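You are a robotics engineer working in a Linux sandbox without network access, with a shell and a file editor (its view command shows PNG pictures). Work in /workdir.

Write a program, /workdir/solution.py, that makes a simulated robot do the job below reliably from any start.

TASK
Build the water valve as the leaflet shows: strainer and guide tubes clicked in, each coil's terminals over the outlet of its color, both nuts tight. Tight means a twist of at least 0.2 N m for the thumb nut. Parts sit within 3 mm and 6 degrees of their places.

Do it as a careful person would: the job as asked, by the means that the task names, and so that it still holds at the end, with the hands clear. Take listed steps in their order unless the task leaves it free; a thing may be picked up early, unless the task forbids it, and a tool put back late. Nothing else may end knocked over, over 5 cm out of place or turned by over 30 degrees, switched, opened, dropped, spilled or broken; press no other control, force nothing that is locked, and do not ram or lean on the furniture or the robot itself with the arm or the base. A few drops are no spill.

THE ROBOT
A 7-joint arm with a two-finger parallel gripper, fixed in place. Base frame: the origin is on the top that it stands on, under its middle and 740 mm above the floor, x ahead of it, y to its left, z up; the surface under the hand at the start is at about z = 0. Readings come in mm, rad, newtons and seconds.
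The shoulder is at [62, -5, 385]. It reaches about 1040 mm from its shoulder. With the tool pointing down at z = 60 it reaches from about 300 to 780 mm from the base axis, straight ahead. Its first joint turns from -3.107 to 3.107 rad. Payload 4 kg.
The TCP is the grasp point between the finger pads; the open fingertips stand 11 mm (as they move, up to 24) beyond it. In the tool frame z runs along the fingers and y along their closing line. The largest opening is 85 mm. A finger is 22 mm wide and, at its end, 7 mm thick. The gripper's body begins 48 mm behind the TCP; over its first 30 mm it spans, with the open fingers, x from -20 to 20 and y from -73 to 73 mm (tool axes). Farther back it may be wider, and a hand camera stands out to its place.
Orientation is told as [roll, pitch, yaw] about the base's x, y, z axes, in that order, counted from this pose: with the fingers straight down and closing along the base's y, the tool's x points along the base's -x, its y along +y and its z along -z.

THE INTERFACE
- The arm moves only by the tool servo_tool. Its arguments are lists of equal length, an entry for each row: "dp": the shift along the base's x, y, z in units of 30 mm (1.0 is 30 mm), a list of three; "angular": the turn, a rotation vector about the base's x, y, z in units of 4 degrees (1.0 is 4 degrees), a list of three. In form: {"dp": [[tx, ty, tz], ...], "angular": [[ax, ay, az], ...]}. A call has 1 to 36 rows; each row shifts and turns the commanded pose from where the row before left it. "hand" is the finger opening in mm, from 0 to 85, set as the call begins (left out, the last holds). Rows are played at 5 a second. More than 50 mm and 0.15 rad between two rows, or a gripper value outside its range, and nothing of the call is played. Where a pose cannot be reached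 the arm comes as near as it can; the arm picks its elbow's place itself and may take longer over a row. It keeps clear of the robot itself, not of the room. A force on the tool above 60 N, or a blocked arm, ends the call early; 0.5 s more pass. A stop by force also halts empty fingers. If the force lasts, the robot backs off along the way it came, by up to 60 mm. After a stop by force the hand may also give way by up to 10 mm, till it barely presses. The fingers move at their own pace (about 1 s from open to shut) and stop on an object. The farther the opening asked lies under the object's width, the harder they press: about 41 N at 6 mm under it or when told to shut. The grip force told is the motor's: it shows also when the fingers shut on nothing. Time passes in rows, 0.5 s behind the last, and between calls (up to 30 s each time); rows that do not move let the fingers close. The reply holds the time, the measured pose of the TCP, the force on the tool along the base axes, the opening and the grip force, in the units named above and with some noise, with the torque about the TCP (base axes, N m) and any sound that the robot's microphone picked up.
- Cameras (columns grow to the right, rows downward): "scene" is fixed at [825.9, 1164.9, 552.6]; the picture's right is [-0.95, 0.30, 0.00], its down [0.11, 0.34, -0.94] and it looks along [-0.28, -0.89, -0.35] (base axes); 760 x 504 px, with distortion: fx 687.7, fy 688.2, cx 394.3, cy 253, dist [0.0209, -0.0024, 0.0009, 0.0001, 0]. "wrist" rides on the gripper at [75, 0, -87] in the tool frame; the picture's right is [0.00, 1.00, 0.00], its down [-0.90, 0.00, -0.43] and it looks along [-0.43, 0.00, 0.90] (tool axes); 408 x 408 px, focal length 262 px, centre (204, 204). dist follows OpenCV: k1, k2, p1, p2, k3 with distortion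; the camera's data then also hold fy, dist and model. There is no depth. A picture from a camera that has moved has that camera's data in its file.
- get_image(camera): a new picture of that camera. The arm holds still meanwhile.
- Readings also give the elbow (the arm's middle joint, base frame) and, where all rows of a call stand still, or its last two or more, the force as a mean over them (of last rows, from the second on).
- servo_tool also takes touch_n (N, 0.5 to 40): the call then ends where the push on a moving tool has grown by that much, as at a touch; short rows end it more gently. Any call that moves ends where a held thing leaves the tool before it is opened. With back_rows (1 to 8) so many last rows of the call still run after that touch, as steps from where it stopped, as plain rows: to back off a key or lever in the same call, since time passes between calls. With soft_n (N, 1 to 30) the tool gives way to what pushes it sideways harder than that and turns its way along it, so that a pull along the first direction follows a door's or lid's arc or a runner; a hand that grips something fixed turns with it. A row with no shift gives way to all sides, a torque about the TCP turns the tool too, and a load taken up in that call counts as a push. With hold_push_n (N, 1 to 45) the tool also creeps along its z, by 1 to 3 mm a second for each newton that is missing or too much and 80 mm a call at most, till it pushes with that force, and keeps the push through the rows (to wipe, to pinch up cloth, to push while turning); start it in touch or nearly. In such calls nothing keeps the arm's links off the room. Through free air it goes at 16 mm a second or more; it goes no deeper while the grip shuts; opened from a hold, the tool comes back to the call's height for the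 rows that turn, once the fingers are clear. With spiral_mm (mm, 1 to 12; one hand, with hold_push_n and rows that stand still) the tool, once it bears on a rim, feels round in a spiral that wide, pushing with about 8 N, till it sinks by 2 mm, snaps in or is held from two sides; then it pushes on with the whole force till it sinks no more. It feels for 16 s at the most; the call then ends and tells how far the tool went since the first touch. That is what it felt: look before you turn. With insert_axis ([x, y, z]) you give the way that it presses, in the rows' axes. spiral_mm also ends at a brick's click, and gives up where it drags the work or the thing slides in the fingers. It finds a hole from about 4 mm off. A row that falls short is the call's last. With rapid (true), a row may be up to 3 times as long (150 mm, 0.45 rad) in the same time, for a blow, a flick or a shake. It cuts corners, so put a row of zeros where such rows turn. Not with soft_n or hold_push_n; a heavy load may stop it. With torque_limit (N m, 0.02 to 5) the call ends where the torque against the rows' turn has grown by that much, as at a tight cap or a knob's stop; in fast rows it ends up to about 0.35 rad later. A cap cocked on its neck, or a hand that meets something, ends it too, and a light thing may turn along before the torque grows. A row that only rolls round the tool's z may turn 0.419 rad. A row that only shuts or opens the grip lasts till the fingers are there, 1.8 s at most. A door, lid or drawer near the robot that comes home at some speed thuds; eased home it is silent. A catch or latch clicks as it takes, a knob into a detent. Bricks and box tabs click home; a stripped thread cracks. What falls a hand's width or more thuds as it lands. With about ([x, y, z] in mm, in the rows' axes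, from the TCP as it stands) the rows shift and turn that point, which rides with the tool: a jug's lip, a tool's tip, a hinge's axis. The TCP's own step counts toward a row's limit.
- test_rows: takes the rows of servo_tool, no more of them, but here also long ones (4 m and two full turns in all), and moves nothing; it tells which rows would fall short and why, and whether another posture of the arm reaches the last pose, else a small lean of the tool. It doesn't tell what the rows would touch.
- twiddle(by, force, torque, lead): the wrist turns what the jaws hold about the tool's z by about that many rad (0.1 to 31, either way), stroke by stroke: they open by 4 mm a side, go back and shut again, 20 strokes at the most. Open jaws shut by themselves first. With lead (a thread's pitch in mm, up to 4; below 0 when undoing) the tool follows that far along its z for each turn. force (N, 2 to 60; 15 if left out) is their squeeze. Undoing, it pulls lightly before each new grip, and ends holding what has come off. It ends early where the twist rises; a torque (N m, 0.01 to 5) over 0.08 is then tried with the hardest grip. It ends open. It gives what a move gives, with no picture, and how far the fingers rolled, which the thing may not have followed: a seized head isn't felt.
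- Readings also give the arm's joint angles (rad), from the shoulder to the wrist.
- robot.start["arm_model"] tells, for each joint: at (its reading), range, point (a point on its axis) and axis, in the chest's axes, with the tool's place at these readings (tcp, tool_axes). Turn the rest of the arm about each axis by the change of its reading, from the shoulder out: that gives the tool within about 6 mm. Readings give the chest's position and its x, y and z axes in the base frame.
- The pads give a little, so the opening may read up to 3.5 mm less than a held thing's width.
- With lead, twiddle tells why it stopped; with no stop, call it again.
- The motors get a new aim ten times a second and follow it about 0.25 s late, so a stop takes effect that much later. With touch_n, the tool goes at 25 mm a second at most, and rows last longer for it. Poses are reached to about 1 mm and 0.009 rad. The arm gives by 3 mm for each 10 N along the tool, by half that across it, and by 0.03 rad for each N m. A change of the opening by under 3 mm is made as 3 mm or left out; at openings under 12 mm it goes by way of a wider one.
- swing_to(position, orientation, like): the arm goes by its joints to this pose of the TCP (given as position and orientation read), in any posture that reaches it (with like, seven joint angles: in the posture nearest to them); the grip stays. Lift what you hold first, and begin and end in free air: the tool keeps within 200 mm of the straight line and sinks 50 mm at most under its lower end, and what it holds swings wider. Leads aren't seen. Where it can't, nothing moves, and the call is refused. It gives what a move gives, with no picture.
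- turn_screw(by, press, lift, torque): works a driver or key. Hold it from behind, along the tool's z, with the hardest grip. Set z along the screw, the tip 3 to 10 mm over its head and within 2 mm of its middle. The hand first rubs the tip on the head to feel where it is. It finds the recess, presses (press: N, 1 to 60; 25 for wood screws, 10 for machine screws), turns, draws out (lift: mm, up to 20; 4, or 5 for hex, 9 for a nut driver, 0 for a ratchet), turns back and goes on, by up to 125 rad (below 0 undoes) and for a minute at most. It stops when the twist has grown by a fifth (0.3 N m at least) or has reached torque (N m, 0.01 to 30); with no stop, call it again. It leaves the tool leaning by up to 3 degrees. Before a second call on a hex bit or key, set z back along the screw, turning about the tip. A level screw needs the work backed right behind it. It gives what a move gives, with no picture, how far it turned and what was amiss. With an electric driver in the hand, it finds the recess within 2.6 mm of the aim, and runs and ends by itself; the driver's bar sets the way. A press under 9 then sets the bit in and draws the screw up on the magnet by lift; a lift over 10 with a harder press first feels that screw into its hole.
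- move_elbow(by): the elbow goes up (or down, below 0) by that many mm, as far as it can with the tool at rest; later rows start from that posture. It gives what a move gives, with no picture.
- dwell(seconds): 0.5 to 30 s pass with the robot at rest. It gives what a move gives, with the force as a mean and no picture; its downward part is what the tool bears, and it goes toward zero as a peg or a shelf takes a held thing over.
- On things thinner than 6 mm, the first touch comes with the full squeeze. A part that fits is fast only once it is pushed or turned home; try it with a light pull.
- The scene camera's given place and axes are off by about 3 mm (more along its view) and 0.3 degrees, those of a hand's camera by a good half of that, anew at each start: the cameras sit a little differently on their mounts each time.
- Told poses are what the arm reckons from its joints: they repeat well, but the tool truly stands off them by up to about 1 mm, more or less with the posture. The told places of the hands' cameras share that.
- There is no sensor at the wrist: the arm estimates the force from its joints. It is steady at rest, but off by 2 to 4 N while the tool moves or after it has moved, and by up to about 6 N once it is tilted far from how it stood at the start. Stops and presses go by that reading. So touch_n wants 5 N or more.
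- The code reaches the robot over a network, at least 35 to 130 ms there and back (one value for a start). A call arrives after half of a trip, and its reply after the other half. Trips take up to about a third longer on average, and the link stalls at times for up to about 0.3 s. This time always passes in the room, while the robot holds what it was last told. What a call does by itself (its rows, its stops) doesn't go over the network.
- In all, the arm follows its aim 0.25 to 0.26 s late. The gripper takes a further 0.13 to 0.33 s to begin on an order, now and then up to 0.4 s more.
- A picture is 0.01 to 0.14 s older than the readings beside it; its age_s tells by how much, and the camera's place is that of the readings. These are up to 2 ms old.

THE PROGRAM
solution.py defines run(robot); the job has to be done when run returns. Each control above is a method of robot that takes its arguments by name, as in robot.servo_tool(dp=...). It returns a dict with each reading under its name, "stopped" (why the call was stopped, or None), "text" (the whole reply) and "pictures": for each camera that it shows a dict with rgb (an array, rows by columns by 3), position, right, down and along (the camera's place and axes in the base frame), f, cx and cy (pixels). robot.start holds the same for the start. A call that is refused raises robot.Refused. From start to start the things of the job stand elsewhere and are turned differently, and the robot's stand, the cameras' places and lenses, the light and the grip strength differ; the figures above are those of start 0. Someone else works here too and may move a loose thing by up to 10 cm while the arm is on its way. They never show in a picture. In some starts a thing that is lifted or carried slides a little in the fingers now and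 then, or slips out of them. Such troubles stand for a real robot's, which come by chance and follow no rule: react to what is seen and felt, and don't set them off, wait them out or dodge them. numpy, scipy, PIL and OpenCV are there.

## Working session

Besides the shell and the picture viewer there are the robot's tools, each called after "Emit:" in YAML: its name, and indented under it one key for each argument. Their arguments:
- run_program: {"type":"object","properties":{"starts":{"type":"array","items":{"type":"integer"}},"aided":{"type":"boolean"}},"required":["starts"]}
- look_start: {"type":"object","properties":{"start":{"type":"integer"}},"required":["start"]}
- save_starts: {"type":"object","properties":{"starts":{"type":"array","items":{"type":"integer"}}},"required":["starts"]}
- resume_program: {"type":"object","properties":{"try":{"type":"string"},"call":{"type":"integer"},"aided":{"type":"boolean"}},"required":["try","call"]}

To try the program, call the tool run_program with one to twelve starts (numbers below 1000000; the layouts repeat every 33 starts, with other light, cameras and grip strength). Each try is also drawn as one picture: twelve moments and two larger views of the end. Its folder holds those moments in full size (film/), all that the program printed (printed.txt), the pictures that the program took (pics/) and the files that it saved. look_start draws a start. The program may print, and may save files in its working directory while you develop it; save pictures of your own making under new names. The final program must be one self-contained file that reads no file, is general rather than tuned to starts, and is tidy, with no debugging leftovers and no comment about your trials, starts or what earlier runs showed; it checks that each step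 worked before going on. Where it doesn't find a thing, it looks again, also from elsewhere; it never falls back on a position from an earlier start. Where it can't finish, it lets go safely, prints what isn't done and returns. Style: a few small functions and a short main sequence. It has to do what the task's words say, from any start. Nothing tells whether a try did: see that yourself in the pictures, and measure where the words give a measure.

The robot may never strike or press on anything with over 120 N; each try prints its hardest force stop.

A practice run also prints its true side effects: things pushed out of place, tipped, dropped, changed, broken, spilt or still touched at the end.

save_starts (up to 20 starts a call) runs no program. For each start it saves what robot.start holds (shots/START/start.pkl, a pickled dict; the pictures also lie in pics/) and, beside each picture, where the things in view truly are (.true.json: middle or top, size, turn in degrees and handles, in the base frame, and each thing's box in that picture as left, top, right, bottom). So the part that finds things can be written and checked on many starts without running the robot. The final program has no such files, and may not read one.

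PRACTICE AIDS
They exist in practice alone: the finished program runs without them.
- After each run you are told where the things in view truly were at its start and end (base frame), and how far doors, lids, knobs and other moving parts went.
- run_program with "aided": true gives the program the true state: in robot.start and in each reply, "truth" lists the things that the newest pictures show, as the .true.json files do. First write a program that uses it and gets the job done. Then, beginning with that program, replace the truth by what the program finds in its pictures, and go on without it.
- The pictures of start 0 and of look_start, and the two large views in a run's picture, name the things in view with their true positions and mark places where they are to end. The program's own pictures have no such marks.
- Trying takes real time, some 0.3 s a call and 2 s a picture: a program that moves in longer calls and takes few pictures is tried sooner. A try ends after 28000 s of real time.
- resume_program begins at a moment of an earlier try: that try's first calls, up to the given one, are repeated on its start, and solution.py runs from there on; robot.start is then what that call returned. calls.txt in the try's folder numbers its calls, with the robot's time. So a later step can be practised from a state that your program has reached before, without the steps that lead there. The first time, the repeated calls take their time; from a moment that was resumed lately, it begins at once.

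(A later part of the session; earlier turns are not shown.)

```bash
cd /workdir && cat src/50_grips.py src/60_survey.py
```

```text
# ---------------------------------------------------------------- planning a move

# In the part's frame, `take` is the tool's pose as the fingers close and `tool` its pose once they hold.
# `rest` is the part's pose over the origin when it is let go.
Grip = collections.namedtuple("Grip", "take tool rest width opening")
Move = collections.namedtuple("Move", "grip way places")
Drag = collections.namedtuple("Drag", "tool pull way")
BACK = 50  # the hand looks at a part from this far before it takes it
HOVER = 14  # and at the part when it is this far from touching down


def bearings(part, tilt, fitting):
    """Ways to turn the tool to a part that is to be let go with this tilt, each with a cost.

    The tool spins about the part's axis and leans about the closing line. The yoke may also roll into the grip.
    """
    spins = (0, 180) if part.kind == "yoke" or fitting and "coil" in part.kind else range(0, 360, 15)
    leans = range(-30, 31, 5) if fitting else range(-175, 181, 5)
    rolls = (0, -5, 5, -12, 12, -20, 20) if part.kind == "yoke" else (0,)
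    for spin, lean, roll in itertools.product(rad(spins), rad(leans), rad(rolls)):
        spun = shift(z=9) @ turn(X * roll) @ shift(z=-9) @ turn(Z * spin)
        taking = part.pose @ spun @ turn(Y * lean) @ DOWN
        if lean_of(taking) < rad(66) and abs(taking[2, 1]) < 0.55:
            rest = resting(part.kind, tilt) @ turn(Z * np.copysign(np.pi / 2, lean)) if tilt else np.eye(4)
            both = np.array([lean_of(taking), lean_of(rest @ turn(Y * lean) @ DOWN)])
            if both[1] < rad(71):
                cost = 1.5 * both.sum() + 2 * both @ both + 6 * abs(taking[2, 1]) + 6 * abs(roll)
                yield (spun, spin, lean, rest), taking, cost


@functools.cache
def pinch(hold, lean, floors, aside):
    """The leaning tool's pose that has most of the hold between the pads, and the length that it holds.

    The hand stays above the `floors`, each given as the bottom row of a pose of the part over it.
    """
    turned, tip = turn(Y * lean) @ DOWN, fingertip(hold.width)
    skin, pad = apply(turned, hand_skin(hold.width + 10)), apply(turned, fingers(round(hold.width)).pieces[0].hull)
    x, depth, z = (grid.ravel() for grid in np.meshgrid(np.arange(-8, 9, 2), np.arange(0, 10, 1.0),
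                                                        np.arange(hold.low - 8, hold.high + 1)))
    origins = Z * z[:, None] - apply(turned, np.stack([x, 0 * x, tip - depth], 1))
    gap = np.min([origins @ up + height + (skin @ up).min() for *up, height in floors], axis=0)
    free = (origins[:, 2] + pad[:, 2].min() > hold.above - 0.01) & (gap > 0.5)
    axis = (Z * spread(hold.low, hold.high, 1)[:, None] - origins[:, None]) @ turned[:3, :3]
    inside = np.minimum(11 - abs(axis[..., 0]), np.minimum(tip - axis[..., 2] + 2, axis[..., 2] - tip + 37))
    held = ramp(inside, 1.5, 4).mean(1) * (hold.high - hold.low) * free
    best = np.argmax(np.minimum(held, 16) - 0.6 * abs(x - aside) - 2 * ramp(gap, 3, 0) - 100 * ~free)
    return shift(*origins[best]) @ turned, held[best]


def hand_room(tool, width, opening, things):
    """How far the hand keeps from the things, open and shut, as far as it matters."""
    return clearance(apply(tool, np.vstack([hand_skin(opening), fingers(round(width)).skin[:300]])), things, 9)


def room_cost(tool, width, opening, things):
    """The price of little room for the hand; infinite where there is none."""
    room = hand_room(tool, width, opening, things)
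    return 4 * ((9 - room) / 6) ** 2 if room > 1.5 else np.inf


def cheapest(options, price):
    """Options in the order of their whole cost. Each comes with a first cost, and `price` adds the rest lazily."""
    queue = [(cost, False, number, option) for number, (option, cost) in enumerate(options)]
    heapq.heapify(queue)
    while queue and queue[0][0] < np.inf:
        cost, priced, number, option = heapq.heappop(queue)
        if priced:
            yield option
        else:
            option, extra = price(option)
            heapq.heappush(queue, (cost + extra, True, number, option))


def way_cost(arm, start, goal):
    """The price of the way from start to goal, and of an awkward posture there."""
    before, after, stretch = arm.joints.rough(start), arm.joints.rough(goal), arm.joints.stretch(goal)
    return (0.25 * abs(after - before).max() + norm(goal[:3, 2:] - start[:3, 2:], axis=0) @ (0.25, 0.001)
            + 0.1 * abs(after[6]) + ramp(stretch, 330, 250) * lean_of(goal))


def grips(arm, bench, part, tilt, fitting):
    """Grips that have room where the part is, the best first."""
    others, on_floor = bench.besides(part), raised(part.pose, -part.skin[:, 2].min())

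    def price(option):
        hold, (spun, spin, lean, rest) = option
        floors = tuple(tuple(pose[2].round(2)) for pose in (on_floor @ spun, rest))
        wanted, priced = min(9, 0.8 * (hold.high - max(hold.low, hold.above))), [(None, np.inf)]
        for aside, extra in itertools.product((0, -6, 6), (18, 8)):
            tool, held = pinch(hold, lean, floors, aside)
            taking = part.pose @ spun @ tool
            if held < 0.5 * wanted or not all(arm.joints.within_reach(taking @ shift(z=-z)) for z in (0, BACK)):
                break
            grip = Grip(spun @ tool, turn(Z * spin) @ tool, rest @ turn(-Z * spin * bool(tilt)), hold.width, hold.width + extra)
            if (part.shape.gap(apply(grip.take, fingers(round(hold.width) + 3).skin)) < 0.2
                    or apply(grip.rest, part.shape.skin)[:, 2].min() < -0.6):
                break
            room = room_cost(taking, hold.width, hold.width + extra, others)
            priced.append((grip, room + (extra < 18) + abs(aside) / 5 + 4 * max(0, 1 - held / wanted)))
            if room < 1:
                break
        return min(priced, key=lambda entry: entry[1])

    holds = list(enumerate(HOLDS[part.kind][:1 if fitting else None]))
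    return cheapest([((hold, bearing), cost + 2 * rank + way_cost(arm, arm.pose, taking))
                     for bearing, taking, cost in bearings(part, tilt, fitting) for rank, hold in holds], price)


def roomy(arm, start, grip, places, things):
    """Of the places (each with a cost) where a part may be let go, those that leave the hand room, the best first."""
    def price(place):
        tool = place @ grip.rest @ grip.tool
        if not all(arm.joints.within_reach(raised(tool, up)) for up in (0, 60)):
            return None, np.inf
        cost = room_cost(tool, grip.width, grip.width + 9, things)
        return place, cost if cost == np.inf else cost + room_cost(tool @ shift(z=-BACK), grip.width, grip.width + 9, things)

    return cheapest([(place, cost + way_cost(arm, start, place @ grip.rest @ grip.tool)) for place, cost in places], price)


def clear_spots(bench, part):
    """A few clear spots of the table, handy to the part, the valve and the arm, each with a cost."""
    points = apply(bench.valve.pose, square(390, 30)) * (1, 1, 0)
    points = points[bench.within(points, 0.65) & (abs(norm(points, axis=1) - 530) < 170)]
    room = np.array([clearance(point + np.outer([12, 40], Z), bench.besides(part), 90) for point in points])
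    costs = (norm(points - part.middle, axis=1) + norm(points - bench.valve.middle, axis=1)
             + abs(norm(points, axis=1) - 540)) / 800 + (90 - room) / 20
    chosen = []
    for index in np.argsort(costs):
        if room[index] > 35 and len(chosen) < 8 and all(norm(points[index] - spot) > 70 for spot, _ in chosen):
            chosen.append((points[index], costs[index]))
    return chosen


def layovers(arm, bench, part, tilt):
    """Places to set a part down with this tilt. One that is left lying must be easy to stand up from there."""
    for spot, cost in clear_spots(bench, part):
        for yaw in range(0, 360, 30):
            place = shift(*spot) @ turn(Z * rad(yaw))
            next_tool = place @ shift(0, -12, 22) @ turn(X * rad(52)) @ turn(Z * rad(-90)) @ DOWN
            if tilt < 60 or (norm(spot - part.middle) > 50 and place[:3, 1] @ unit(spot) > 0.3
                             and arm.joints.within_reach(next_tool @ shift(z=-BACK))
                             and clearance(apply(next_tool @ shift(z=-12), hand_skin(35)), bench.besides(part)) > 12):
                yield place, cost


def carried(grip, kind):
    """The skin of the hand with the part in it."""
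    return np.vstack([hand_skin(grip.width), apply(inv(grip.tool), SHAPES[kind].skin[::4])])


def plan_carry(arm, start, angles, kind, grip, places, height, things):
    """The first of the places that the held part can be brought down on from this height, and the way there."""
    for place in places:
        goal = place @ grip.rest @ grip.tool
        ways = (plan(start, angles, raised(goal, height), carried(grip, kind), things)
                for plan in (arm.joints.glide, arm.joints.plan))
        way = next(filter(None, ways), None)
        leave = [goal, *line(goal, goal @ shift(z=-BACK), 20), *arm.joints.column(goal @ shift(z=-BACK), 220)]
        if (way and arm.joints.follow(way.angles, leave) is not None
                and all(clearance(apply(pose, hand_skin(grip.width + 9)), things) > 1 for pose in leave)):
            return place, way
    return None


def plan_move(arm, bench, part, places, height, tilt=0, fitting=False):
    """A way to take the part and to bring it down on one of the places from this height; None if there is none."""
    others = bench.besides(part)
    pairs = ((grip, list(itertools.islice(roomy(arm, part.pose @ grip.take, grip, places, others), 6)))
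             for grip in itertools.islice(grips(arm, bench, part, tilt, fitting), 200))
    for grip, options in itertools.islice((pair for pair in pairs if pair[1]), 25):
        tool = part.pose @ grip.take
        look = arm.plan(tool @ shift(z=-BACK), hand_skin(grip.opening), bench.things)
        angles = arm.joints.follow(look.angles, line(tool @ shift(z=-BACK), tool)) if look else None
        if angles is not None and plan_carry(arm, tool, angles, part.kind, grip, options, height, others):
            return Move(grip, look, places)
    return None


def plan_fitting(arm, bench, part, step):
    """A move that takes the part straight into the valve, or None."""
    turns = (0,) if "coil" in part.kind else (0, 180) if part.kind == "yoke" else range(0, 360, 15)
    places = [(bench.valve.pose @ shift(*step.place) @ turn(Z * yaw), 0) for yaw in rad(turns)]
    return plan_move(arm, bench, part, places, step.entry + HOVER, fitting=True) if part.tilt < 0.2 else None


def plan_layover(arm, bench, part):
    """A move that sets the part down on a clear spot, as nearly upright as it can, or None."""
    moves = (plan_move(arm, bench, part, list(layovers(arm, bench, part, tilt)), HOVER, tilt)
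             for tilt in PARTS[part.kind].tilts if rad(tilt) < min(part.tilt + 0.3, 2))
    return next(filter(None, moves), None)


def pulls(bench, part):
    """Shifts that slide a part into the open or toward the arm's easy reach, each with a cost."""
    others, skin = bench.besides(part), part.skin[::3] + Z * 1.5
    tightest = min(clearance(skin, others), 0) - 1
    for angle in rad(range(0, 360, 15)):
        way = np.array([np.cos(angle), np.sin(angle), 0])
        for length in range(5, 61, 5):
            if clearance(skin + way * length, others) < tightest:
                break
            if length % 20 == 0:
                end = (part.middle + way * length) * (1, 1, 0)
                room = clearance(end[None] + Z * 35, others, 32) / 5 + clearance(end[None] + Z * 70, others, 70) / 15
                yield way * length, max(abs(norm(end) - 530) - 200, 0) / 15 - room - length / 80


def plan_drag(arm, bench, part):
    """Where to set the shut fingertips on a part that no grip gets at, and how to pull it from there; or None."""
    others, top = bench.besides(part), part.skin[part.skin[:, 2] > part.skin[:, 2].max() - 1].mean(0)

    def price(option):
        tool, pull = option
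        poses = [shift(*pull * t - Z * 2) @ tool for t in np.linspace(0, 1, 7)]
        poses += [pose @ shift(z=-back) for pose in (poses[0], poses[-1]) for back in (15, 30, BACK)]
        cost = 0
        for pose in poses:
            cost = max(cost, room_cost(pose, 0, 0, others) if arm.joints.within_reach(pose) else np.inf)
            if cost == np.inf or apply(pose, hand_skin(0))[:, 2].min() < 1:
                return None, np.inf
        return option, cost

    tips = [(0, 0), (0, -7), (0, 7), (10, 8), (-10, -8), (20, -9), (-20, 9), (40, -10), (-40, 10)]
    tools = [shift(*top) @ turn(Z * rad(spin)) @ turn(Y * rad(lean)) @ DOWN @ shift(-x, 0, -fingertip(0))
             for spin in range(0, 360, 30) for lean, x in tips]
    costs = [3 * lean_of(tool) + norm(np.cross(top - tool[:3, 3], tool[:3, 2])) / 7 + way_cost(arm, arm.pose, tool) for tool in tools]
    options = [((tool, pull), cost + extra) for pull, extra in pulls(bench, part) for tool, cost in zip(tools, costs)]
    for tool, pull in itertools.islice(cheapest(options, price), 20):
        way = arm.plan(tool @ shift(z=-BACK), hand_skin(30), bench.things)
        if way:
            return Drag(tool, pull, way)
    return None


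# ---------------------------------------------------------------- looking round

def overhead(arm, point, height, spin):
    """The tool straight down at a height over a point, spun from where the last joint is at its middle."""
    return shift(*point[:2], height) @ turn(Z * (heading(point - arm.joints.shoulder) + spin + np.pi)) @ DOWN


def go_to_any(arm, poses, things):
    """Takes the empty hand to the first of the poses that it can get to, and opens it wide there."""
    ways = (arm.plan(pose, hand_skin(arm.width), things) for pose in poses
            if arm.joints.within_reach(pose) and clearance(apply(pose, hand_skin(85)), things) > 12)
    arm.travel(next(filter(None, ways), None), hand=85)


def wide_views(arm):
    """Pictures of the whole table: the fixed camera's and the hand's, at first from where it is and then from elsewhere."""
    yield View(arm.robot.start["pictures"]["scene"])
    yield arm.view(arm.robot.start["pictures"]["wrist"])
    for bearing in rad([0, 35, -35, -70, 65]):
        point = arm.joints.shoulder + apply(turn(Z * bearing), X * 370)
        with contextlib.suppress(Trouble):
            go_to_any(arm, [overhead(arm, point, 350, spin) for spin in (2.6, -2.6)], [Thing("mast", np.eye(4))])
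        yield View(arm.robot.get_image(camera="scene")["pictures"]["scene"])
        yield arm.view()


def find_room(arm):
    """The valve and the leaflet, roughly."""
    valve = None
    for view in wide_views(arm):
        valve = find_valve(view) or valve
        leaflet = valve and find_near(Thing("leaflet", valve.pose @ shift(y=195)), view, 160, 4, 24)
        if leaflet:
            return valve, leaflet
    raise Hopeless("the valve and its leaflet were not found")


def set_up(arm):
    """Finds the valve and the leaflet, and learns from the valve how the hand's camera truly sits."""
    valve, leaflet = find_room(arm)
    things, views, fits = Bench(valve, leaflet).things, [], []
    away = valve.middle - arm.joints.shoulder
    over = arm.joints.shoulder + away * max(1, 280 / norm(away[:2]))
    for spin in np.array([2, 0, -2, -1, 1]) * np.sign(arm.angles[6]):
        if len(fits) < 3:
            with contextlib.suppress(Trouble):
                go_to_any(arm, [overhead(arm, over, height, spin) for height in (150, 200)], things)
                views.append(arm.view())
                fits += filter(None, [find_near(valve, views[-1], 90, 2, 4)])
    if not fits:
        raise Hopeless("the hand's camera does not show the valve")
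    middle = fits[0].moved(np.mean([fit.middle for fit in fits], axis=0) - fits[0].middle)
    close, arm.offset = refine(middle, views, slack(10, 10, yaw=3), reaches=(5, 3, 2, 1.5, 1.5, 1.5),
                               mount=slack(2, 2, 2, 0.3, 0.3, 0.3))
    bench = Bench(close, Thing("leaflet", close.pose @ inv(valve.pose) @ leaflet.pose))
    views = [view.at(view.pose @ arm.offset) for view in views]
    table = [bench.cells[(bench.coverage(view) > 0.5) & (bench.floor(bench.cells) == 0)] * (1, 1, 0) for view in views]
    arm.wood = np.median(np.vstack([sample(view.chroma, view.project(points)) for view, points in zip(views, table)]), 0)
    for view in views:
        view.tell_paints(arm.wood)
        bench.take_in(view)
    return bench


def survey(arm, bench, done):
    """Takes pictures where most of the field is still unseen, till `done`, which is told how much the next would show."""
    poses = [overhead(arm, point, 230 if near > 300 else 140, spin)
             for point, near in zip(bench.cells[::5], bench.near[::5]) for spin in np.arange(-2.5, 2.6, 1)]
    poses = [pose for pose in poses if arm.joints.within_reach(pose)
             and clearance(apply(pose, hand_skin(85)[::5]), bench.assembly + bench.room) > 25]
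    view = arm.view()
    bench.take_in(view)
    camera = inv(arm.pose) @ view.pose
    gains = np.array([bench.coverage(view.at(pose @ camera)) for pose in poses])
    for _ in range(16):
        gain = gains @ bench.unseen
        if done(gain.max()):
            return
        best = np.argsort(-gain / [1 + way_cost(arm, arm.pose, pose) for pose in poses])[:60]
        with contextlib.suppress(Trouble):
            go_to_any(arm, [poses[i] for i in best], bench.things)
        bench.take_in(arm.view())


def all_found(bench, gain):
    return gain < 3 or gain < 14 and all(bench.missing(kind, 0.06) <= 0 for kind in PARTS)


def look_down(arm, bench, point):
    """A picture of a point from as nearly straight above as the arm can get."""
    tools = [overhead(arm, point, 0, spin) @ turn(Y * lean) for spin in np.arange(-2.75, 2.8, 0.5) for lean in (0, 0.25, 0.5)]
    tools = sorted((shift(*Z * 180 - apply(tool, arm.eye)) @ tool for tool in tools),
                   key=lambda tool: way_cost(arm, arm.pose, shift(*point) @ tool))
    slants = [turn(unit(np.cross(Z, point)) * angle) for angle in (0, 0.25, -0.25, 0.5, -0.5, 0.8)]
    go_to_any(arm, [shift(*point) @ slant @ tool for slant in slants for tool in tools], bench.things)
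    return arm.view()


def side_views(arm, bench, point):
    """Close pictures of a point of the valve, from one side after another."""
    for spin in np.array([2.4, 0.8, -0.8, -2.4]) * np.sign(arm.angles[6]):
        tools = [overhead(arm, point, height, spin) @ turn(Y * lean) for height in (135, 180) for lean in (0, 0.3, -0.3)]
        with contextlib.suppress(Trouble):
            go_to_any(arm, tools, bench.things)
            yield arm.view()


def relocate(bench, part, view, from_above=False):
    """The part as a close picture shows it, or None where it is not about its place. Headings are told from above."""
    others = bench.besides(part)
    view = view.without([thing for thing in bench.assembly if thing is not part])
    yaws = range(0, 360, 4) if from_above else [0] if "coil" in part.kind and part in bench.loose else range(-12, 13, 4)
    guesses = [part.moved(0, Z * yaw) for yaw in rad(yaws if has_heading(part) else [0])]
    guesses = best_shifts(guesses, view, square(9, 1), others)[:2]
    plays = [(slack(2, 2, 2, 5, 5, 5), 0.06)]
    if part.tilt < 0.02:
        plays.append((slack(2, 2, 0.3, yaw=4 * has_heading(part)), 0))
    fits = [(refine(guess, [view], play, others)[0], doubt) for guess in guesses for play, doubt in plays]
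    open_minded = from_above if part.kind == "plunger" else part.kind in bench.fallen
    if open_minded:
        firm = [thing for thing in others if thing in bench.assembly or thing.kind == "holder"]
        fits += [(fit, 0.05) for fit in bench.search(view, part.kind, view.project(part.middle))
                 if not any(overlap(fit, thing) for thing in firm)]
        fits += [(refine(fit.moved(0, Z * np.pi), [view], slack(2, 2, yaw=4), others)[0], doubt)
                 for fit, doubt in fits if toppled(fit)]
    gains = {}
    for fit, doubt in fits:
        fit.score = match(fit, view, others)[0]
        gains[fit] = (fit.score - doubt - 0.2) * edge_scores(fit, view, others)[2]
        for earlier in bench.views[-1:] if open_minded and part.kind != "plunger" else ():
            gains[fit] += max(match(fit, earlier, others, leeway=2)[0] - 0.25, 0) * edge_scores(fit, earlier, others)[2]
    found = max(gains, key=gains.get, default=None)
    return found if found and found.score > 0.7 * PARTS[part.kind].least else None


def find_in_hand(bench, part, tool, view, squash):
    """The held part as the picture shows it. It may have slid or tipped between the pads, and a soft one is squashed."""
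    axes, rated, view = tool[:3, :3].T, [], view.without(bench.assembly)
    pinched = inv(part.pose) @ tool @ np.diag([1, squash, 1, 1]) @ inv(tool) @ part.pose
    slides = np.array([(x, 0, z) for x in np.arange(-5, 5.1, 0.5) for z in range(-2, 9, 2)])
    for pitch in range(-15, 16, 3):
        guess = Thing(part.kind, part.pose @ pinched).moved(0, axes[1] * rad(pitch))
        scores, _, count = edge_scores(guess, view, bench.things, slides @ axes)
        scores = scores - (abs(slides) @ (0.15, 0, 0.2) + 0.2 * abs(pitch)) / np.sqrt(count + 1)
        rated.append((scores.max(), guess.moved(slides[scores.argmax()] @ axes)))
    play = np.vstack([slack(0.7, 0.3, 0.3, 0.3, 0.7) @ np.kron(np.eye(2), axes),
                      np.append(0 * Z, part.pose[:3, 2] * (0.1 if "coil" in part.kind else 0.01 * has_heading(part)))])
    found = refine(max(rated, key=lambda pair: pair[0])[1], [view], play, bench.things, (5, 3, 2, 1.5, 1.5))[0]
    found, blur = Thing(part.kind, found.pose @ inv(pinched)), 0.5 + 4 * (1 - squash)
    return found.moved(-axes[0] * np.clip((found.middle - part.middle) @ axes[0], -blur, blur))
```

```bash
cd /workdir && cat src/70_work.py src/80_main.py; cat dev.py; cat devhooks.py
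```

```text
# ---------------------------------------------------------------- handling parts

def check_place(bench, part, view, from_above=False):
    """Sets a part's pose right by a close picture. True if the part is there and has hardly moved."""
    found = relocate(bench, part, view, from_above)
    same = found and norm(found.middle - part.middle) < 6 and norm(rotation_between(part.pose, found.pose)) < 0.25
    if found:
        bench.forget(part)
        part.pose = found.pose
        bench.add(part)
    else:
        print(f"the {part.kind} is not where it was seen")
        bench.lose(part)
    bench.take_in(view)
    return same


def approach(arm, bench, part, move):
    """Goes to the part and looks at it closely. True if it lies as the move was planned for."""
    arm.travel(move.way, hand=move.grip.opening)
    return (check_place(bench, part, arm.view())
            and hand_room(part.pose @ move.grip.take, move.grip.width, move.grip.opening, bench.besides(part)) > 0.3)


def take(arm, bench, part, grip):
    """Closes the fingers on the part, and notes the grip as it came out."""
    goal = part.pose @ grip.take
    arm.move(goal @ shift(z=12 - BACK))
    if arm.move(goal, touch_n=8):
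        arm.move(raised(arm.pose, 1.5))
    arrived = norm(arm.pose[:3, 3] - goal[:3, 3]) < 6
    for _ in range(2):
        if arrived and not arm.holds:
            arm.set_fingers(max(grip.width - 6, 0))
    if not arm.holds or arm.width > grip.width + 2:
        let_go(arm, grip)
        arm.joints.barred.append(goal @ shift(z=-BACK))
        bench.lose(part)
        raise Trouble(f"the fingers did not close on the {part.kind}")
    off = inv(goal) @ arm.pose
    tool = grip.tool @ shift(off[0, 3], 0, off[2, 3]) @ turn(Y * rotation_between(np.eye(4), off)[1])
    arm.load = part.kind, grip._replace(tool=tool)
    bench.forget(part)


def let_go(arm, grip):
    arm.load = None
    arm.set_fingers(grip.width + 9)
    arm.move(arm.pose @ shift(z=-BACK))


def drag(arm, bench, part):
    """Pulls a part out of a tight spot with the shut fingertips."""
    plan = plan_drag(arm, bench, part)
    if not plan:
        bench.lose(part)
        raise Trouble(f"there is no way to get at the {part.kind}")
    arm.travel(plan.way, hand=30)
    before = part.middle
    if check_place(bench, part, arm.view()):
        tool = shift(*part.middle - before) @ plan.tool
        arm.set_fingers(0)
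        arm.move(raised(tool, 8))
        arm.move(raised(tool, -5), touch_n=5)
        arm.move(raised(arm.pose, min(0.3 * (arm.reading["ft_force"][2] - 6), 0)))
        arm.move(shift(*plan.pull) @ arm.pose, touch_n=20)
        arm.move(raised(arm.pose, 8))
        arm.move(arm.pose @ shift(z=-BACK))
        bench.forget(part)
        bench.lose(part.moved(plan.pull))
        bench.fallen.add(part.kind)


def carry(arm, bench, places, height):
    """Takes the held part to the best of the places, and stays this high over it. Gives that place."""
    options = itertools.islice(roomy(arm, arm.pose, arm.load[1], places, bench.things), 12)
    place, way = plan_carry(arm, arm.pose, arm.angles, *arm.load, options, height, bench.things) or (None, None)
    arm.travel(way)
    return place


def sight(arm, bench):
    """Learns from a picture how the part now sits in the fingers. Gives the picture."""
    (kind, grip), view = arm.load, arm.view()
    part = find_in_hand(bench, arm.held, arm.pose, view, min(1, (arm.width + 1) / grip.width))
    arm.load = kind, grip._replace(tool=inv(part.pose) @ arm.pose)
    return view


def set_down(arm, bench, places):
    place = carry(arm, bench, places, HOVER)
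    sight(arm, bench)
    kind, grip = arm.load
    goal = place @ grip.rest @ grip.tool
    arm.move(raised(goal, -3), touch_n=6)
    bench.add(Thing(kind, shift(*arm.pose[:2, 3] - goal[:2, 3]) @ place @ grip.rest))
    let_go(arm, grip)


# ---------------------------------------------------------------- building

def seat(arm, kind, goal):
    """Lowers the held part into its place. True if it went in, and with a snap where it has to click."""
    def above():
        return arm.pose[2, 3] - goal[2, 3] - PROUD.get(kind, 0)

    arm.heard = ""
    arm.move(raised(goal, -1.5), touch_n=7)
    DEV("lowered", arm, goal)
    if above() > 2.5:
        arm.press(10, spiral_mm=2.5)
        DEV("spiral", arm, goal)
    if kind not in ("strainer", "tube") or above() > 2.5:
        return -5.5 < above() <= 2.5
    for options in ({}, {"spiral_mm": 2.5}, {}):
        if "snap" not in arm.heard:
            arm.press(45, **options)
            DEV("pressed", arm, goal)
    return "snap" in arm.heard


def fit(arm, bench, step, places):
    """Puts the held part into the valve and looks whether it sits right. A nut that is held upright is not let go."""
    place = carry(arm, bench, places, step.entry + HOVER)
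    for _ in range(3):
        view = sight(arm, bench)
        others = [arm.held, *bench.built.values(), *bench.loose]
        valve = refine(bench.valve, [view], slack(1.5, 1.5, 1, 0.2, 0.2, 0.3), others)[0]
        grip = arm.load[1]
        goal = valve.pose @ inv(bench.valve.pose) @ place @ grip.tool
        if hand_room(raised(goal, 3), grip.width, grip.width + 5, bench.things) < 0.3:
            raise Trouble(f"the {step.kind} has slid too far in the fingers")
        arm.move(raised(goal, step.entry + 3))
        if seat(arm, step.kind, goal):
            bench.built[step], arm.load = Thing(step.kind, place), None
            if step.kind != "nut" or lean_of(arm.pose) > 0.035:
                let_go(arm, grip)
            if step.kind not in PROUD:
                inspect(arm, bench, [step], [arm.view()])
            return
        arm.move(raised(goal, step.entry + HOVER))
    raise Trouble(f"the {step.kind} does not go home")


def sits(part, found):
    """Whether a part was found at its place, with a margin on what the task allows."""
    rotation = rotation_between(part.pose, found.pose)
    return (norm(found.middle - part.middle) < 2.8 and found.tilt < rad(5)
            and (not has_heading(part) or abs(rotation[2]) < rad(3)))


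def inspect(arm, bench, steps, views=()):
    """Looks whether the parts of these steps sit in their places. Those that don't count as loose again."""
    doubts = {step: [] for step in steps}
    for view in itertools.chain(views, side_views(arm, bench, apply(bench.valve.pose, steps[0].place))):
        for step in list(doubts):
            found = relocate(bench, bench.built[step], view)
            if found and found.score > min(0.45, 0.9 * PARTS[step.kind].least) and sits(bench.built[step], found):
                del doubts[step]
            elif found:
                doubts[step].append(found)
        if not doubts:
            return
    for step, sightings in doubts.items():
        found = max(sightings, key=lambda found: found.score, default=None)
        if not found:
            print(f"the {step.kind} is not in its place")
            bench.lose(bench.built.pop(step))
            bench.fallen.add(step.kind)
        elif not sits(bench.built[step], found):
            print(f"the {bench.built.pop(step).kind} does not sit right")
            bench.add(found)


def uncovered(bench):
    """The steps whose parts sit loosely in the valve with nothing over them."""
    steps = [step for step in STEPS if step in bench.built]
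    return [step for index, step in enumerate(steps) if step.kind not in PROUD and not any(
        later.place[0] == step.place[0] or "yoke" in (step.kind, later.kind) for later in steps[index + 1:])]


def best_arc(arm, bench, nut):
    """The longest run of tool poses that goes clockwise round the nut with reach and room."""
    hold, runs = HOLDS["nut"][0], []

    def usable(pose):
        return (arm.joints.within_reach(pose) and arm.joints.posture(pose, bench.room) is not None
                and room_cost(pose, hold.width, hold.width + 12, bench.besides(nut)) < np.inf)

    for lean in rad([0, -20, 20, -30, 30]):
        tool = pinch(hold, lean, ((0, 0, 1, 0),), 0)[0]
        poses = [nut.pose @ turn(-Z * spin) @ tool for spin in rad(range(0, 720, 6))]
        runs += [list(run) for good, run in itertools.groupby(poses, usable) if good]
        if runs and not lean:
            break
    longest = max(runs, key=len, default=[])
    return longest[max(0, len(longest) // 2 - 12):][:24]


def turn_by_strokes(arm, arc):
    """Turns a nut with a leaning hand, to and fro along the arc. True once two strokes running have met the twist."""
    width, stalled = HOLDS["nut"][0].width, False
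    for stroke in range(600 // len(arc)):
        level = [raised(pose, PROUD["nut"] * max(0.5 - stroke * len(arc) / 720, 0)) for pose in arc]
        arm.move(level[0])
        arm.set_fingers(width - 6)
        stopped = arm.play([raised(pose, -0.02 * row) for row, pose in enumerate(level[1:])], level[0], torque_limit=TIGHT)
        reached = int(np.argmin([norm(rotation_between(arm.pose, pose)) for pose in arc]))
        DEV("stroke %d/%d M%s" % (reached, len(arc), arm.reading["moment"]), arm, level[reached])
        arm.set_fingers(width + 12)
        if stopped and stalled and reached < 6:
            return True
        stalled = stopped
        arm.play(level[reached::-1], level[reached])
    return False


def twiddle(arm):
    """Turns a nut with the wrist. True once the twist has risen."""
    for _ in range(4):
        if "twist" in (arm.call("twiddle", by=31, force=20, torque=TIGHT, lead=1) or ""):
            return True
    return False


def tighten(arm, bench, step):
    """Screws down a nut that sits on its stud, and looks whether it has run down. The hand may still be holding it."""
    nut = bench.built[step]
    if not arm.holds:
        arc = best_arc(arm, bench, nut)
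        if len(arc) < 4:
            raise Hopeless("there is no room to turn the nut")
        start = raised(arc[0] if lean_of(arc[0]) > 0.1 else arc[len(arc) // 2], PROUD["nut"] / 2)
        arm.travel(arm.plan(start @ shift(z=-BACK), hand_skin(36), bench.things), hand=36)
        arm.move(start)
    tight = twiddle(arm) if lean_of(arm.pose) < 0.1 else turn_by_strokes(arm, arc)
    arm.move(arm.pose @ shift(z=-BACK))
    view = arm.view()
    low, high = (edge_scores(nut.moved(Z * up), view, bench.besides(nut), square(1, 0.5))[0].max() for up in (0, PROUD["nut"]))
    DEV("nut low %.2f high %.2f" % (low, high), arm)
    if not tight or high > low + 0.05:
        raise Trouble("the nut is not tight yet")
    bench.tight.add(step)


def pick(arm, bench, kind):
    """The part of this kind to go for next: a clearly seen one near the valve. Lost parts are looked for first."""
    for _ in range(3):
        if bench.missing(kind, 0.06) > 0:
            survey(arm, bench, lambda gain: gain < 2 or bench.missing(kind, 0.06) <= 0)
        parts = [part for part in bench.loose if part.kind == kind]
        if parts:
            return min(parts, key=lambda part: (-min(part.evidence, 0.1), norm(part.middle - bench.valve.middle)))
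        bench.fallen.add(kind)
        bench.unseen += 0.5
    raise Hopeless(f"no {kind} was found")


def advance(arm, bench, step):
    """Fits a part for the step, or sets it down or drags it so that it is easier to fit."""
    part = pick(arm, bench, step.kind)
    if "coil" in part.kind or part.kind in bench.fallen or toppled(part):
        with contextlib.suppress(Trouble):
            check_place(bench, part, look_down(arm, bench, part.middle), from_above=True)
    if part not in bench.loose:
        return
    fitting = plan_fitting(arm, bench, part, step)
    move = fitting or plan_layover(arm, bench, part)
    if not move:
        drag(arm, bench, part)
    elif approach(arm, bench, part, move):
        take(arm, bench, part, move.grip)
        if fitting:
            fit(arm, bench, step, move.places)
        else:
            set_down(arm, bench, move.places)


def free_hand(arm, bench):
    """Sets down what the hand still holds, or notes where to look for what it has lost."""
    if arm.load:
        set_down(arm, bench, list(layovers(arm, bench, arm.held, 0)))
    if arm.dropped:
        bench.lose(arm.dropped)
        bench.fallen.add(arm.dropped.kind)
        arm.dropped = None
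        arm.rise(arm.pose[2, 3] + 50)


def recover(arm, bench):
    """After a mishap: frees the hand, and if it was near the valve, looks what still sits there."""
    near = norm((arm.pose[:3, 3] - bench.valve.middle)[:2]) < 140
    free_hand(arm, bench)
    if near and uncovered(bench):
        inspect(arm, bench, uncovered(bench))


def open_steps(bench):
    return [step for step in STEPS if step not in bench.built or step.kind == "nut" and step not in bench.tight]


def build(arm, bench):
    """Works on the first step that is not done, till all are or one of them has had too many goes."""
    goes, shaken = collections.Counter(), False
    while open_steps(bench):
        step = open_steps(bench)[0]
        DEV(step, arm, bench)
        goes[step] += 1
        if goes[step] > 40:
            raise Hopeless(f"the {step.kind} could not be fitted")
        try:
            if shaken:
                recover(arm, bench)
            elif step in bench.built:
                tighten(arm, bench, step)
            else:
                advance(arm, bench, step)
            shaken = False
        except Trouble as trouble:
            print(trouble)
            shaken = True


def withdraw(arm, bench):
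    """Leaves the hand empty and well above the table."""
    with contextlib.suppress(Trouble):
        if bench:
            free_hand(arm, bench)
    with contextlib.suppress(Trouble):
        if arm.load:
            arm.move(raised(arm.pose, -arm.held.skin[:, 2].min()), touch_n=6)
        arm.load = None
        arm.set_fingers(min(arm.width + 12, 85))
        arm.rise(230)


def run(robot):
    arm, bench = Arm(robot), None
    try:
        bench = set_up(arm)
        survey(arm, bench, lambda gain: all_found(bench, gain))
        build(arm, bench)
    except (Trouble, Hopeless) as trouble:
        print(trouble)
    withdraw(arm, bench)
    left = open_steps(bench) if bench else STEPS
    print("not done: " + ", ".join(step.kind for step in left) if left else "the valve is built")
"""dev harness: logging, checkpoints, resume"""
import sys,time,pickle,os,traceback,glob,types,copy
import valve as M
from valve import *
import devlog
np.set_printoptions(suppress=True,linewidth=200,precision=1)
STD=('time','position','orientation','ft_force','moment','width','finger_force','joint angles','elbow','chest position','chest axes','mean force',"joints allow a turn about the tool's z of")
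R=None; F=None; last_step=None; BENCH=None
def say(*a):
    print('[%d %.0fs]'%(R.n,R.time),*a,file=F,flush=True)
def extra(r): return ' / '.join(l for l in r.get('text','').split('\n') if l.split(':')[0] not in STD)
class Robot(devlog.Logged):
    time=0; truth=()
    def refused(s,name): say('REFUSED',name)
    def _put(s,name,kw,r):
        super()._put(name,kw,r); s.time=r.get('time',s.time); s.truth=r.get('truth',s.truth)
        if R and name!='get_image' and (extra(r) or r.get('stopped')): say('   ',name,{k:v for k,v in kw.items() if k not in('dp','angular','like','position','orientation')},'->',extra(r).split('; the commanded')[0][:400])
def DEV(tag,arm,seated=None):
    global last_step,BENCH
    if isinstance(tag,Step):
        BENCH=seated
        if tag!=last_step: say('=== STEP',tag.kind,tag.place)
        if not arm.load and not arm.dropped and not arm.holds and (tag!=last_step or seated.fallen):
            arm.call('dwell',seconds=.5); checkpoint(arm,seated)
        last_step=tag; return
    e=(arm.pose[:3,3]-seated[:3,3]) if seated is not None else ''
    say(tag,e,np.degrees(rotation_between(seated,arm.pose)) if seated is not None else '','F',arm.reading['ft_force'],'w',arm.width,arm.reading['finger_force'])
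M.DEV=DEV
def T(t): return '%s%s t%.0f'%(t.kind,t.middle.round(0),np.degrees(t.tilt)) if t is not None else None
def wrapf(name,after):
    f=getattr(M,name)
    def g(*a,**k):
        t0=time.time(); r=f(*a,**k)
        try: after(r,time.time()-t0,*a,**k)
        except Exception: traceback.print_exc(file=F)
        return r
    setattr(M,name,g)
def state(arm,bench):
    return dict(offset=arm.offset,eye=arm.eye,valve=bench.valve.pose,leaflet=bench.room[0].pose,wood=arm.wood,unseen=bench.unseen,fallen=set(bench.fallen),tight=[STEPS.index(s) for s in bench.tight],
        built=[(t.kind,t.pose) for t in bench.built.values()],steps=[STEPS.index(s) for s in bench.built],guesses=[(t.kind,t.pose,t.evidence) for t in bench.guesses])
def restore(S,arm):
    arm.offset=S['offset']; b=Bench(Thing('valve',S['valve']),Thing('leaflet',S['leaflet'])); arm.wood=S['wood']
    b.unseen=S['unseen'].copy() if 'unseen' in S and len(S['unseen'])==len(b.unseen) else b.unseen*.05
    b.fallen=set(S.get('fallen',())); b.tight={STEPS[i] for i in S.get('tight',())}
    b.built={STEPS[i]:Thing(*t) for i,t in zip(S.get('steps',range(99)),S['built'])}
    for k,p,e in S['guesses']: t=Thing(k,p); t.evidence=e; b.guesses.append(t)
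    b.choose(); return b
def hooks():
    import devhooks; devhooks.install(sys.modules[__name__])
def begin(robot,limit=900):
    global R,F
    F=open('dev.txt','w'); R=Robot(robot,limit); M.print=lambda *a: say('PRINT',*a); hooks(); return R
def resumed(robot):
    """the checkpoint that fits this start, if it is a resumed one"""
    st=robot.start
    if st.get('time',0)<1: return None
    C=[(norm(np.array(S['position'])-st['position'])+abs(S['time']-st['time'])/8+100*abs(np.array(S['q'])-st['joint angles']).max(),f,S) for f in glob.glob('/workdir/runs/*/ck_*.pkl') for S in [pickle.load(open(f,'rb'))]]
    d,f,S=min(C,key=lambda c:c[0]); print('checkpoint',f[14:],round(d,1))
    if d>12: raise SystemExit('no checkpoint')
    return S
def with_model(st,S):
    pose=shift(*st['position'])@turn(Rotation.from_euler('xyz',st['orientation']).as_rotvec())@DOWN
    return {**st,**S['model'],'pictures':{'wrist':{'position':apply(pose,S.get('eye',(75,0,-87)))}}}
def checkpoint(arm,bench):
    S=state(arm,bench); S.update(position=arm.reading['position'],q=arm.angles,time=arm.reading['time'],model={k:R.start[k] for k in('arm_model','chest position')})
    if not isinstance(R,devlog.Logged): return
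    pickle.dump(S,open('ck_%04d.pkl'%R.n,'wb'))
from valve import *
def install(D):
    say,T,M=D.say,D.T,D.M
    def true(part):
        c=[t for t in getattr(D.R,'truth',()) if part.kind.split()[-1] in t['name'] and (part.kind[-4:]!='coil' or part.kind==t['name']) and 'centre' in t]
        t=min(c,key=lambda t:norm(part.middle-t['centre']),default=None)
        return '' if t is None else '| true %s t%s'%((t['centre']-part.middle).round(0),t.get('tilt'))
    def reloc(r,dt,bench,part,view,above=False):
        D.R.note('relocate',kind=part.kind,before=part.pose,after=None if r is None else r.pose,cam=view.pose)
        say('relocate'+'^'*above,T(part),'->',None if r is None else '%s %s t%.0f score %.2f'%((r.middle-part.middle).round(1),np.degrees(rotation_between(part.pose,r.pose)).round(0),np.degrees(r.tilt),match(r,view.without([t for t in bench.assembly if t is not part]),bench.besides(part))[0]),true(r or part))
    D.wrapf('relocate',reloc)
    def plan(r,dt,arm,bench,part,places,height,tilt=0,fitting=False):
        g=r and r.grip
        say('plan',T(part),'e%.2f'%part.evidence,'fit' if fitting else 'tilt%d'%tilt,'%.0fs'%dt,g and 'lean %.0f/%.0f w%.0f/%.0f tcp%s'%(np.degrees(lean_of(part.pose@g.take)),np.degrees(lean_of(g.rest@g.tool)),g.width,g.opening,g.tool[:3,3].round(0)))
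    D.wrapf('plan_move',plan)
    D.wrapf('plan_drag',lambda r,dt,arm,bench,part: say('drag',T(part),'valve frame',apply(inv(bench.valve.pose),part.middle).round(0),'%.0fs'%dt,r and ((r.pull@bench.valve.pose[:3,:3]).round(0),round(np.degrees(lean_of(r.tool))))))
    D.wrapf('survey',lambda r,dt,arm,bench,done: say('surveyed %.0fs'%dt,'missing',{k:bench.missing(k,.06) for k in PARTS if bench.missing(k,.06)},[T(p)+' e%.2f'%p.evidence for p in bench.loose if p.kind in bench.fallen]))
    def take(r,dt,arm,bench,part,grip): say('took',part.kind,'w',arm.width,'f',arm.reading['finger_force'],'off',(inv(part.pose@grip.take)@arm.pose)[:3,3].round(1))
    D.wrapf('take',take)
    f=M.sight
    def sight(arm,bench):
        kind,g=arm.load; view=f(arm,bench); tool=arm.load[1].tool; part=arm.held
        D.R.note('show',things=[(kind,part.pose)])
        say('sight',kind,'moved',(apply(inv(tool),SHAPES[kind].middle)-apply(inv(g.tool),SHAPES[kind].middle)).round(1),np.degrees(rotation_between(inv(g.tool),inv(tool))).round(1),'w',arm.width,'score %.2f'%match(part,view,bench.things)[0],true(part))
        return view
    M.sight=sight
    t0=M.Arm.travel
    def travel(arm,way,hand=None):
        if arm.load and way:
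            say('carry','swings %d top %.0f'%(len(way.swings),max(p[2,3] for p,_ in way.swings)) if way.swings else 'glide %d rows top %.0f'%(len(way.rows),max(p[2,3] for p in way.rows)))
            rng=getattr(D,'rng',None)
            if rng and not way.swings and D.drops.get(D.last_step,0)<1 and rng.random()<D.chance:
                D.drops[D.last_step]=1; n=len(way.rows); k=int(rng.integers(max(1,n-7),n)) if rng.random()<.5 else int(rng.integers(2,n))
                for i in range(0,k,36): arm.play(way.rows[i:min(k,i+36)])
                arm.dropped=arm.held; w=arm.width; arm.load=None
                say('TESTDROP',T(arm.dropped),'valve frame',apply(inv(D.BENCH.valve.pose),arm.dropped.middle).round(0))
                arm.play(way.rows[k:k+2] if k<n-4 else [arm.pose]*2,hand=min(85,w+16))
                raise Trouble('dropped for practice')
        return t0(arm,way,hand)
    M.Arm.travel=travel
```

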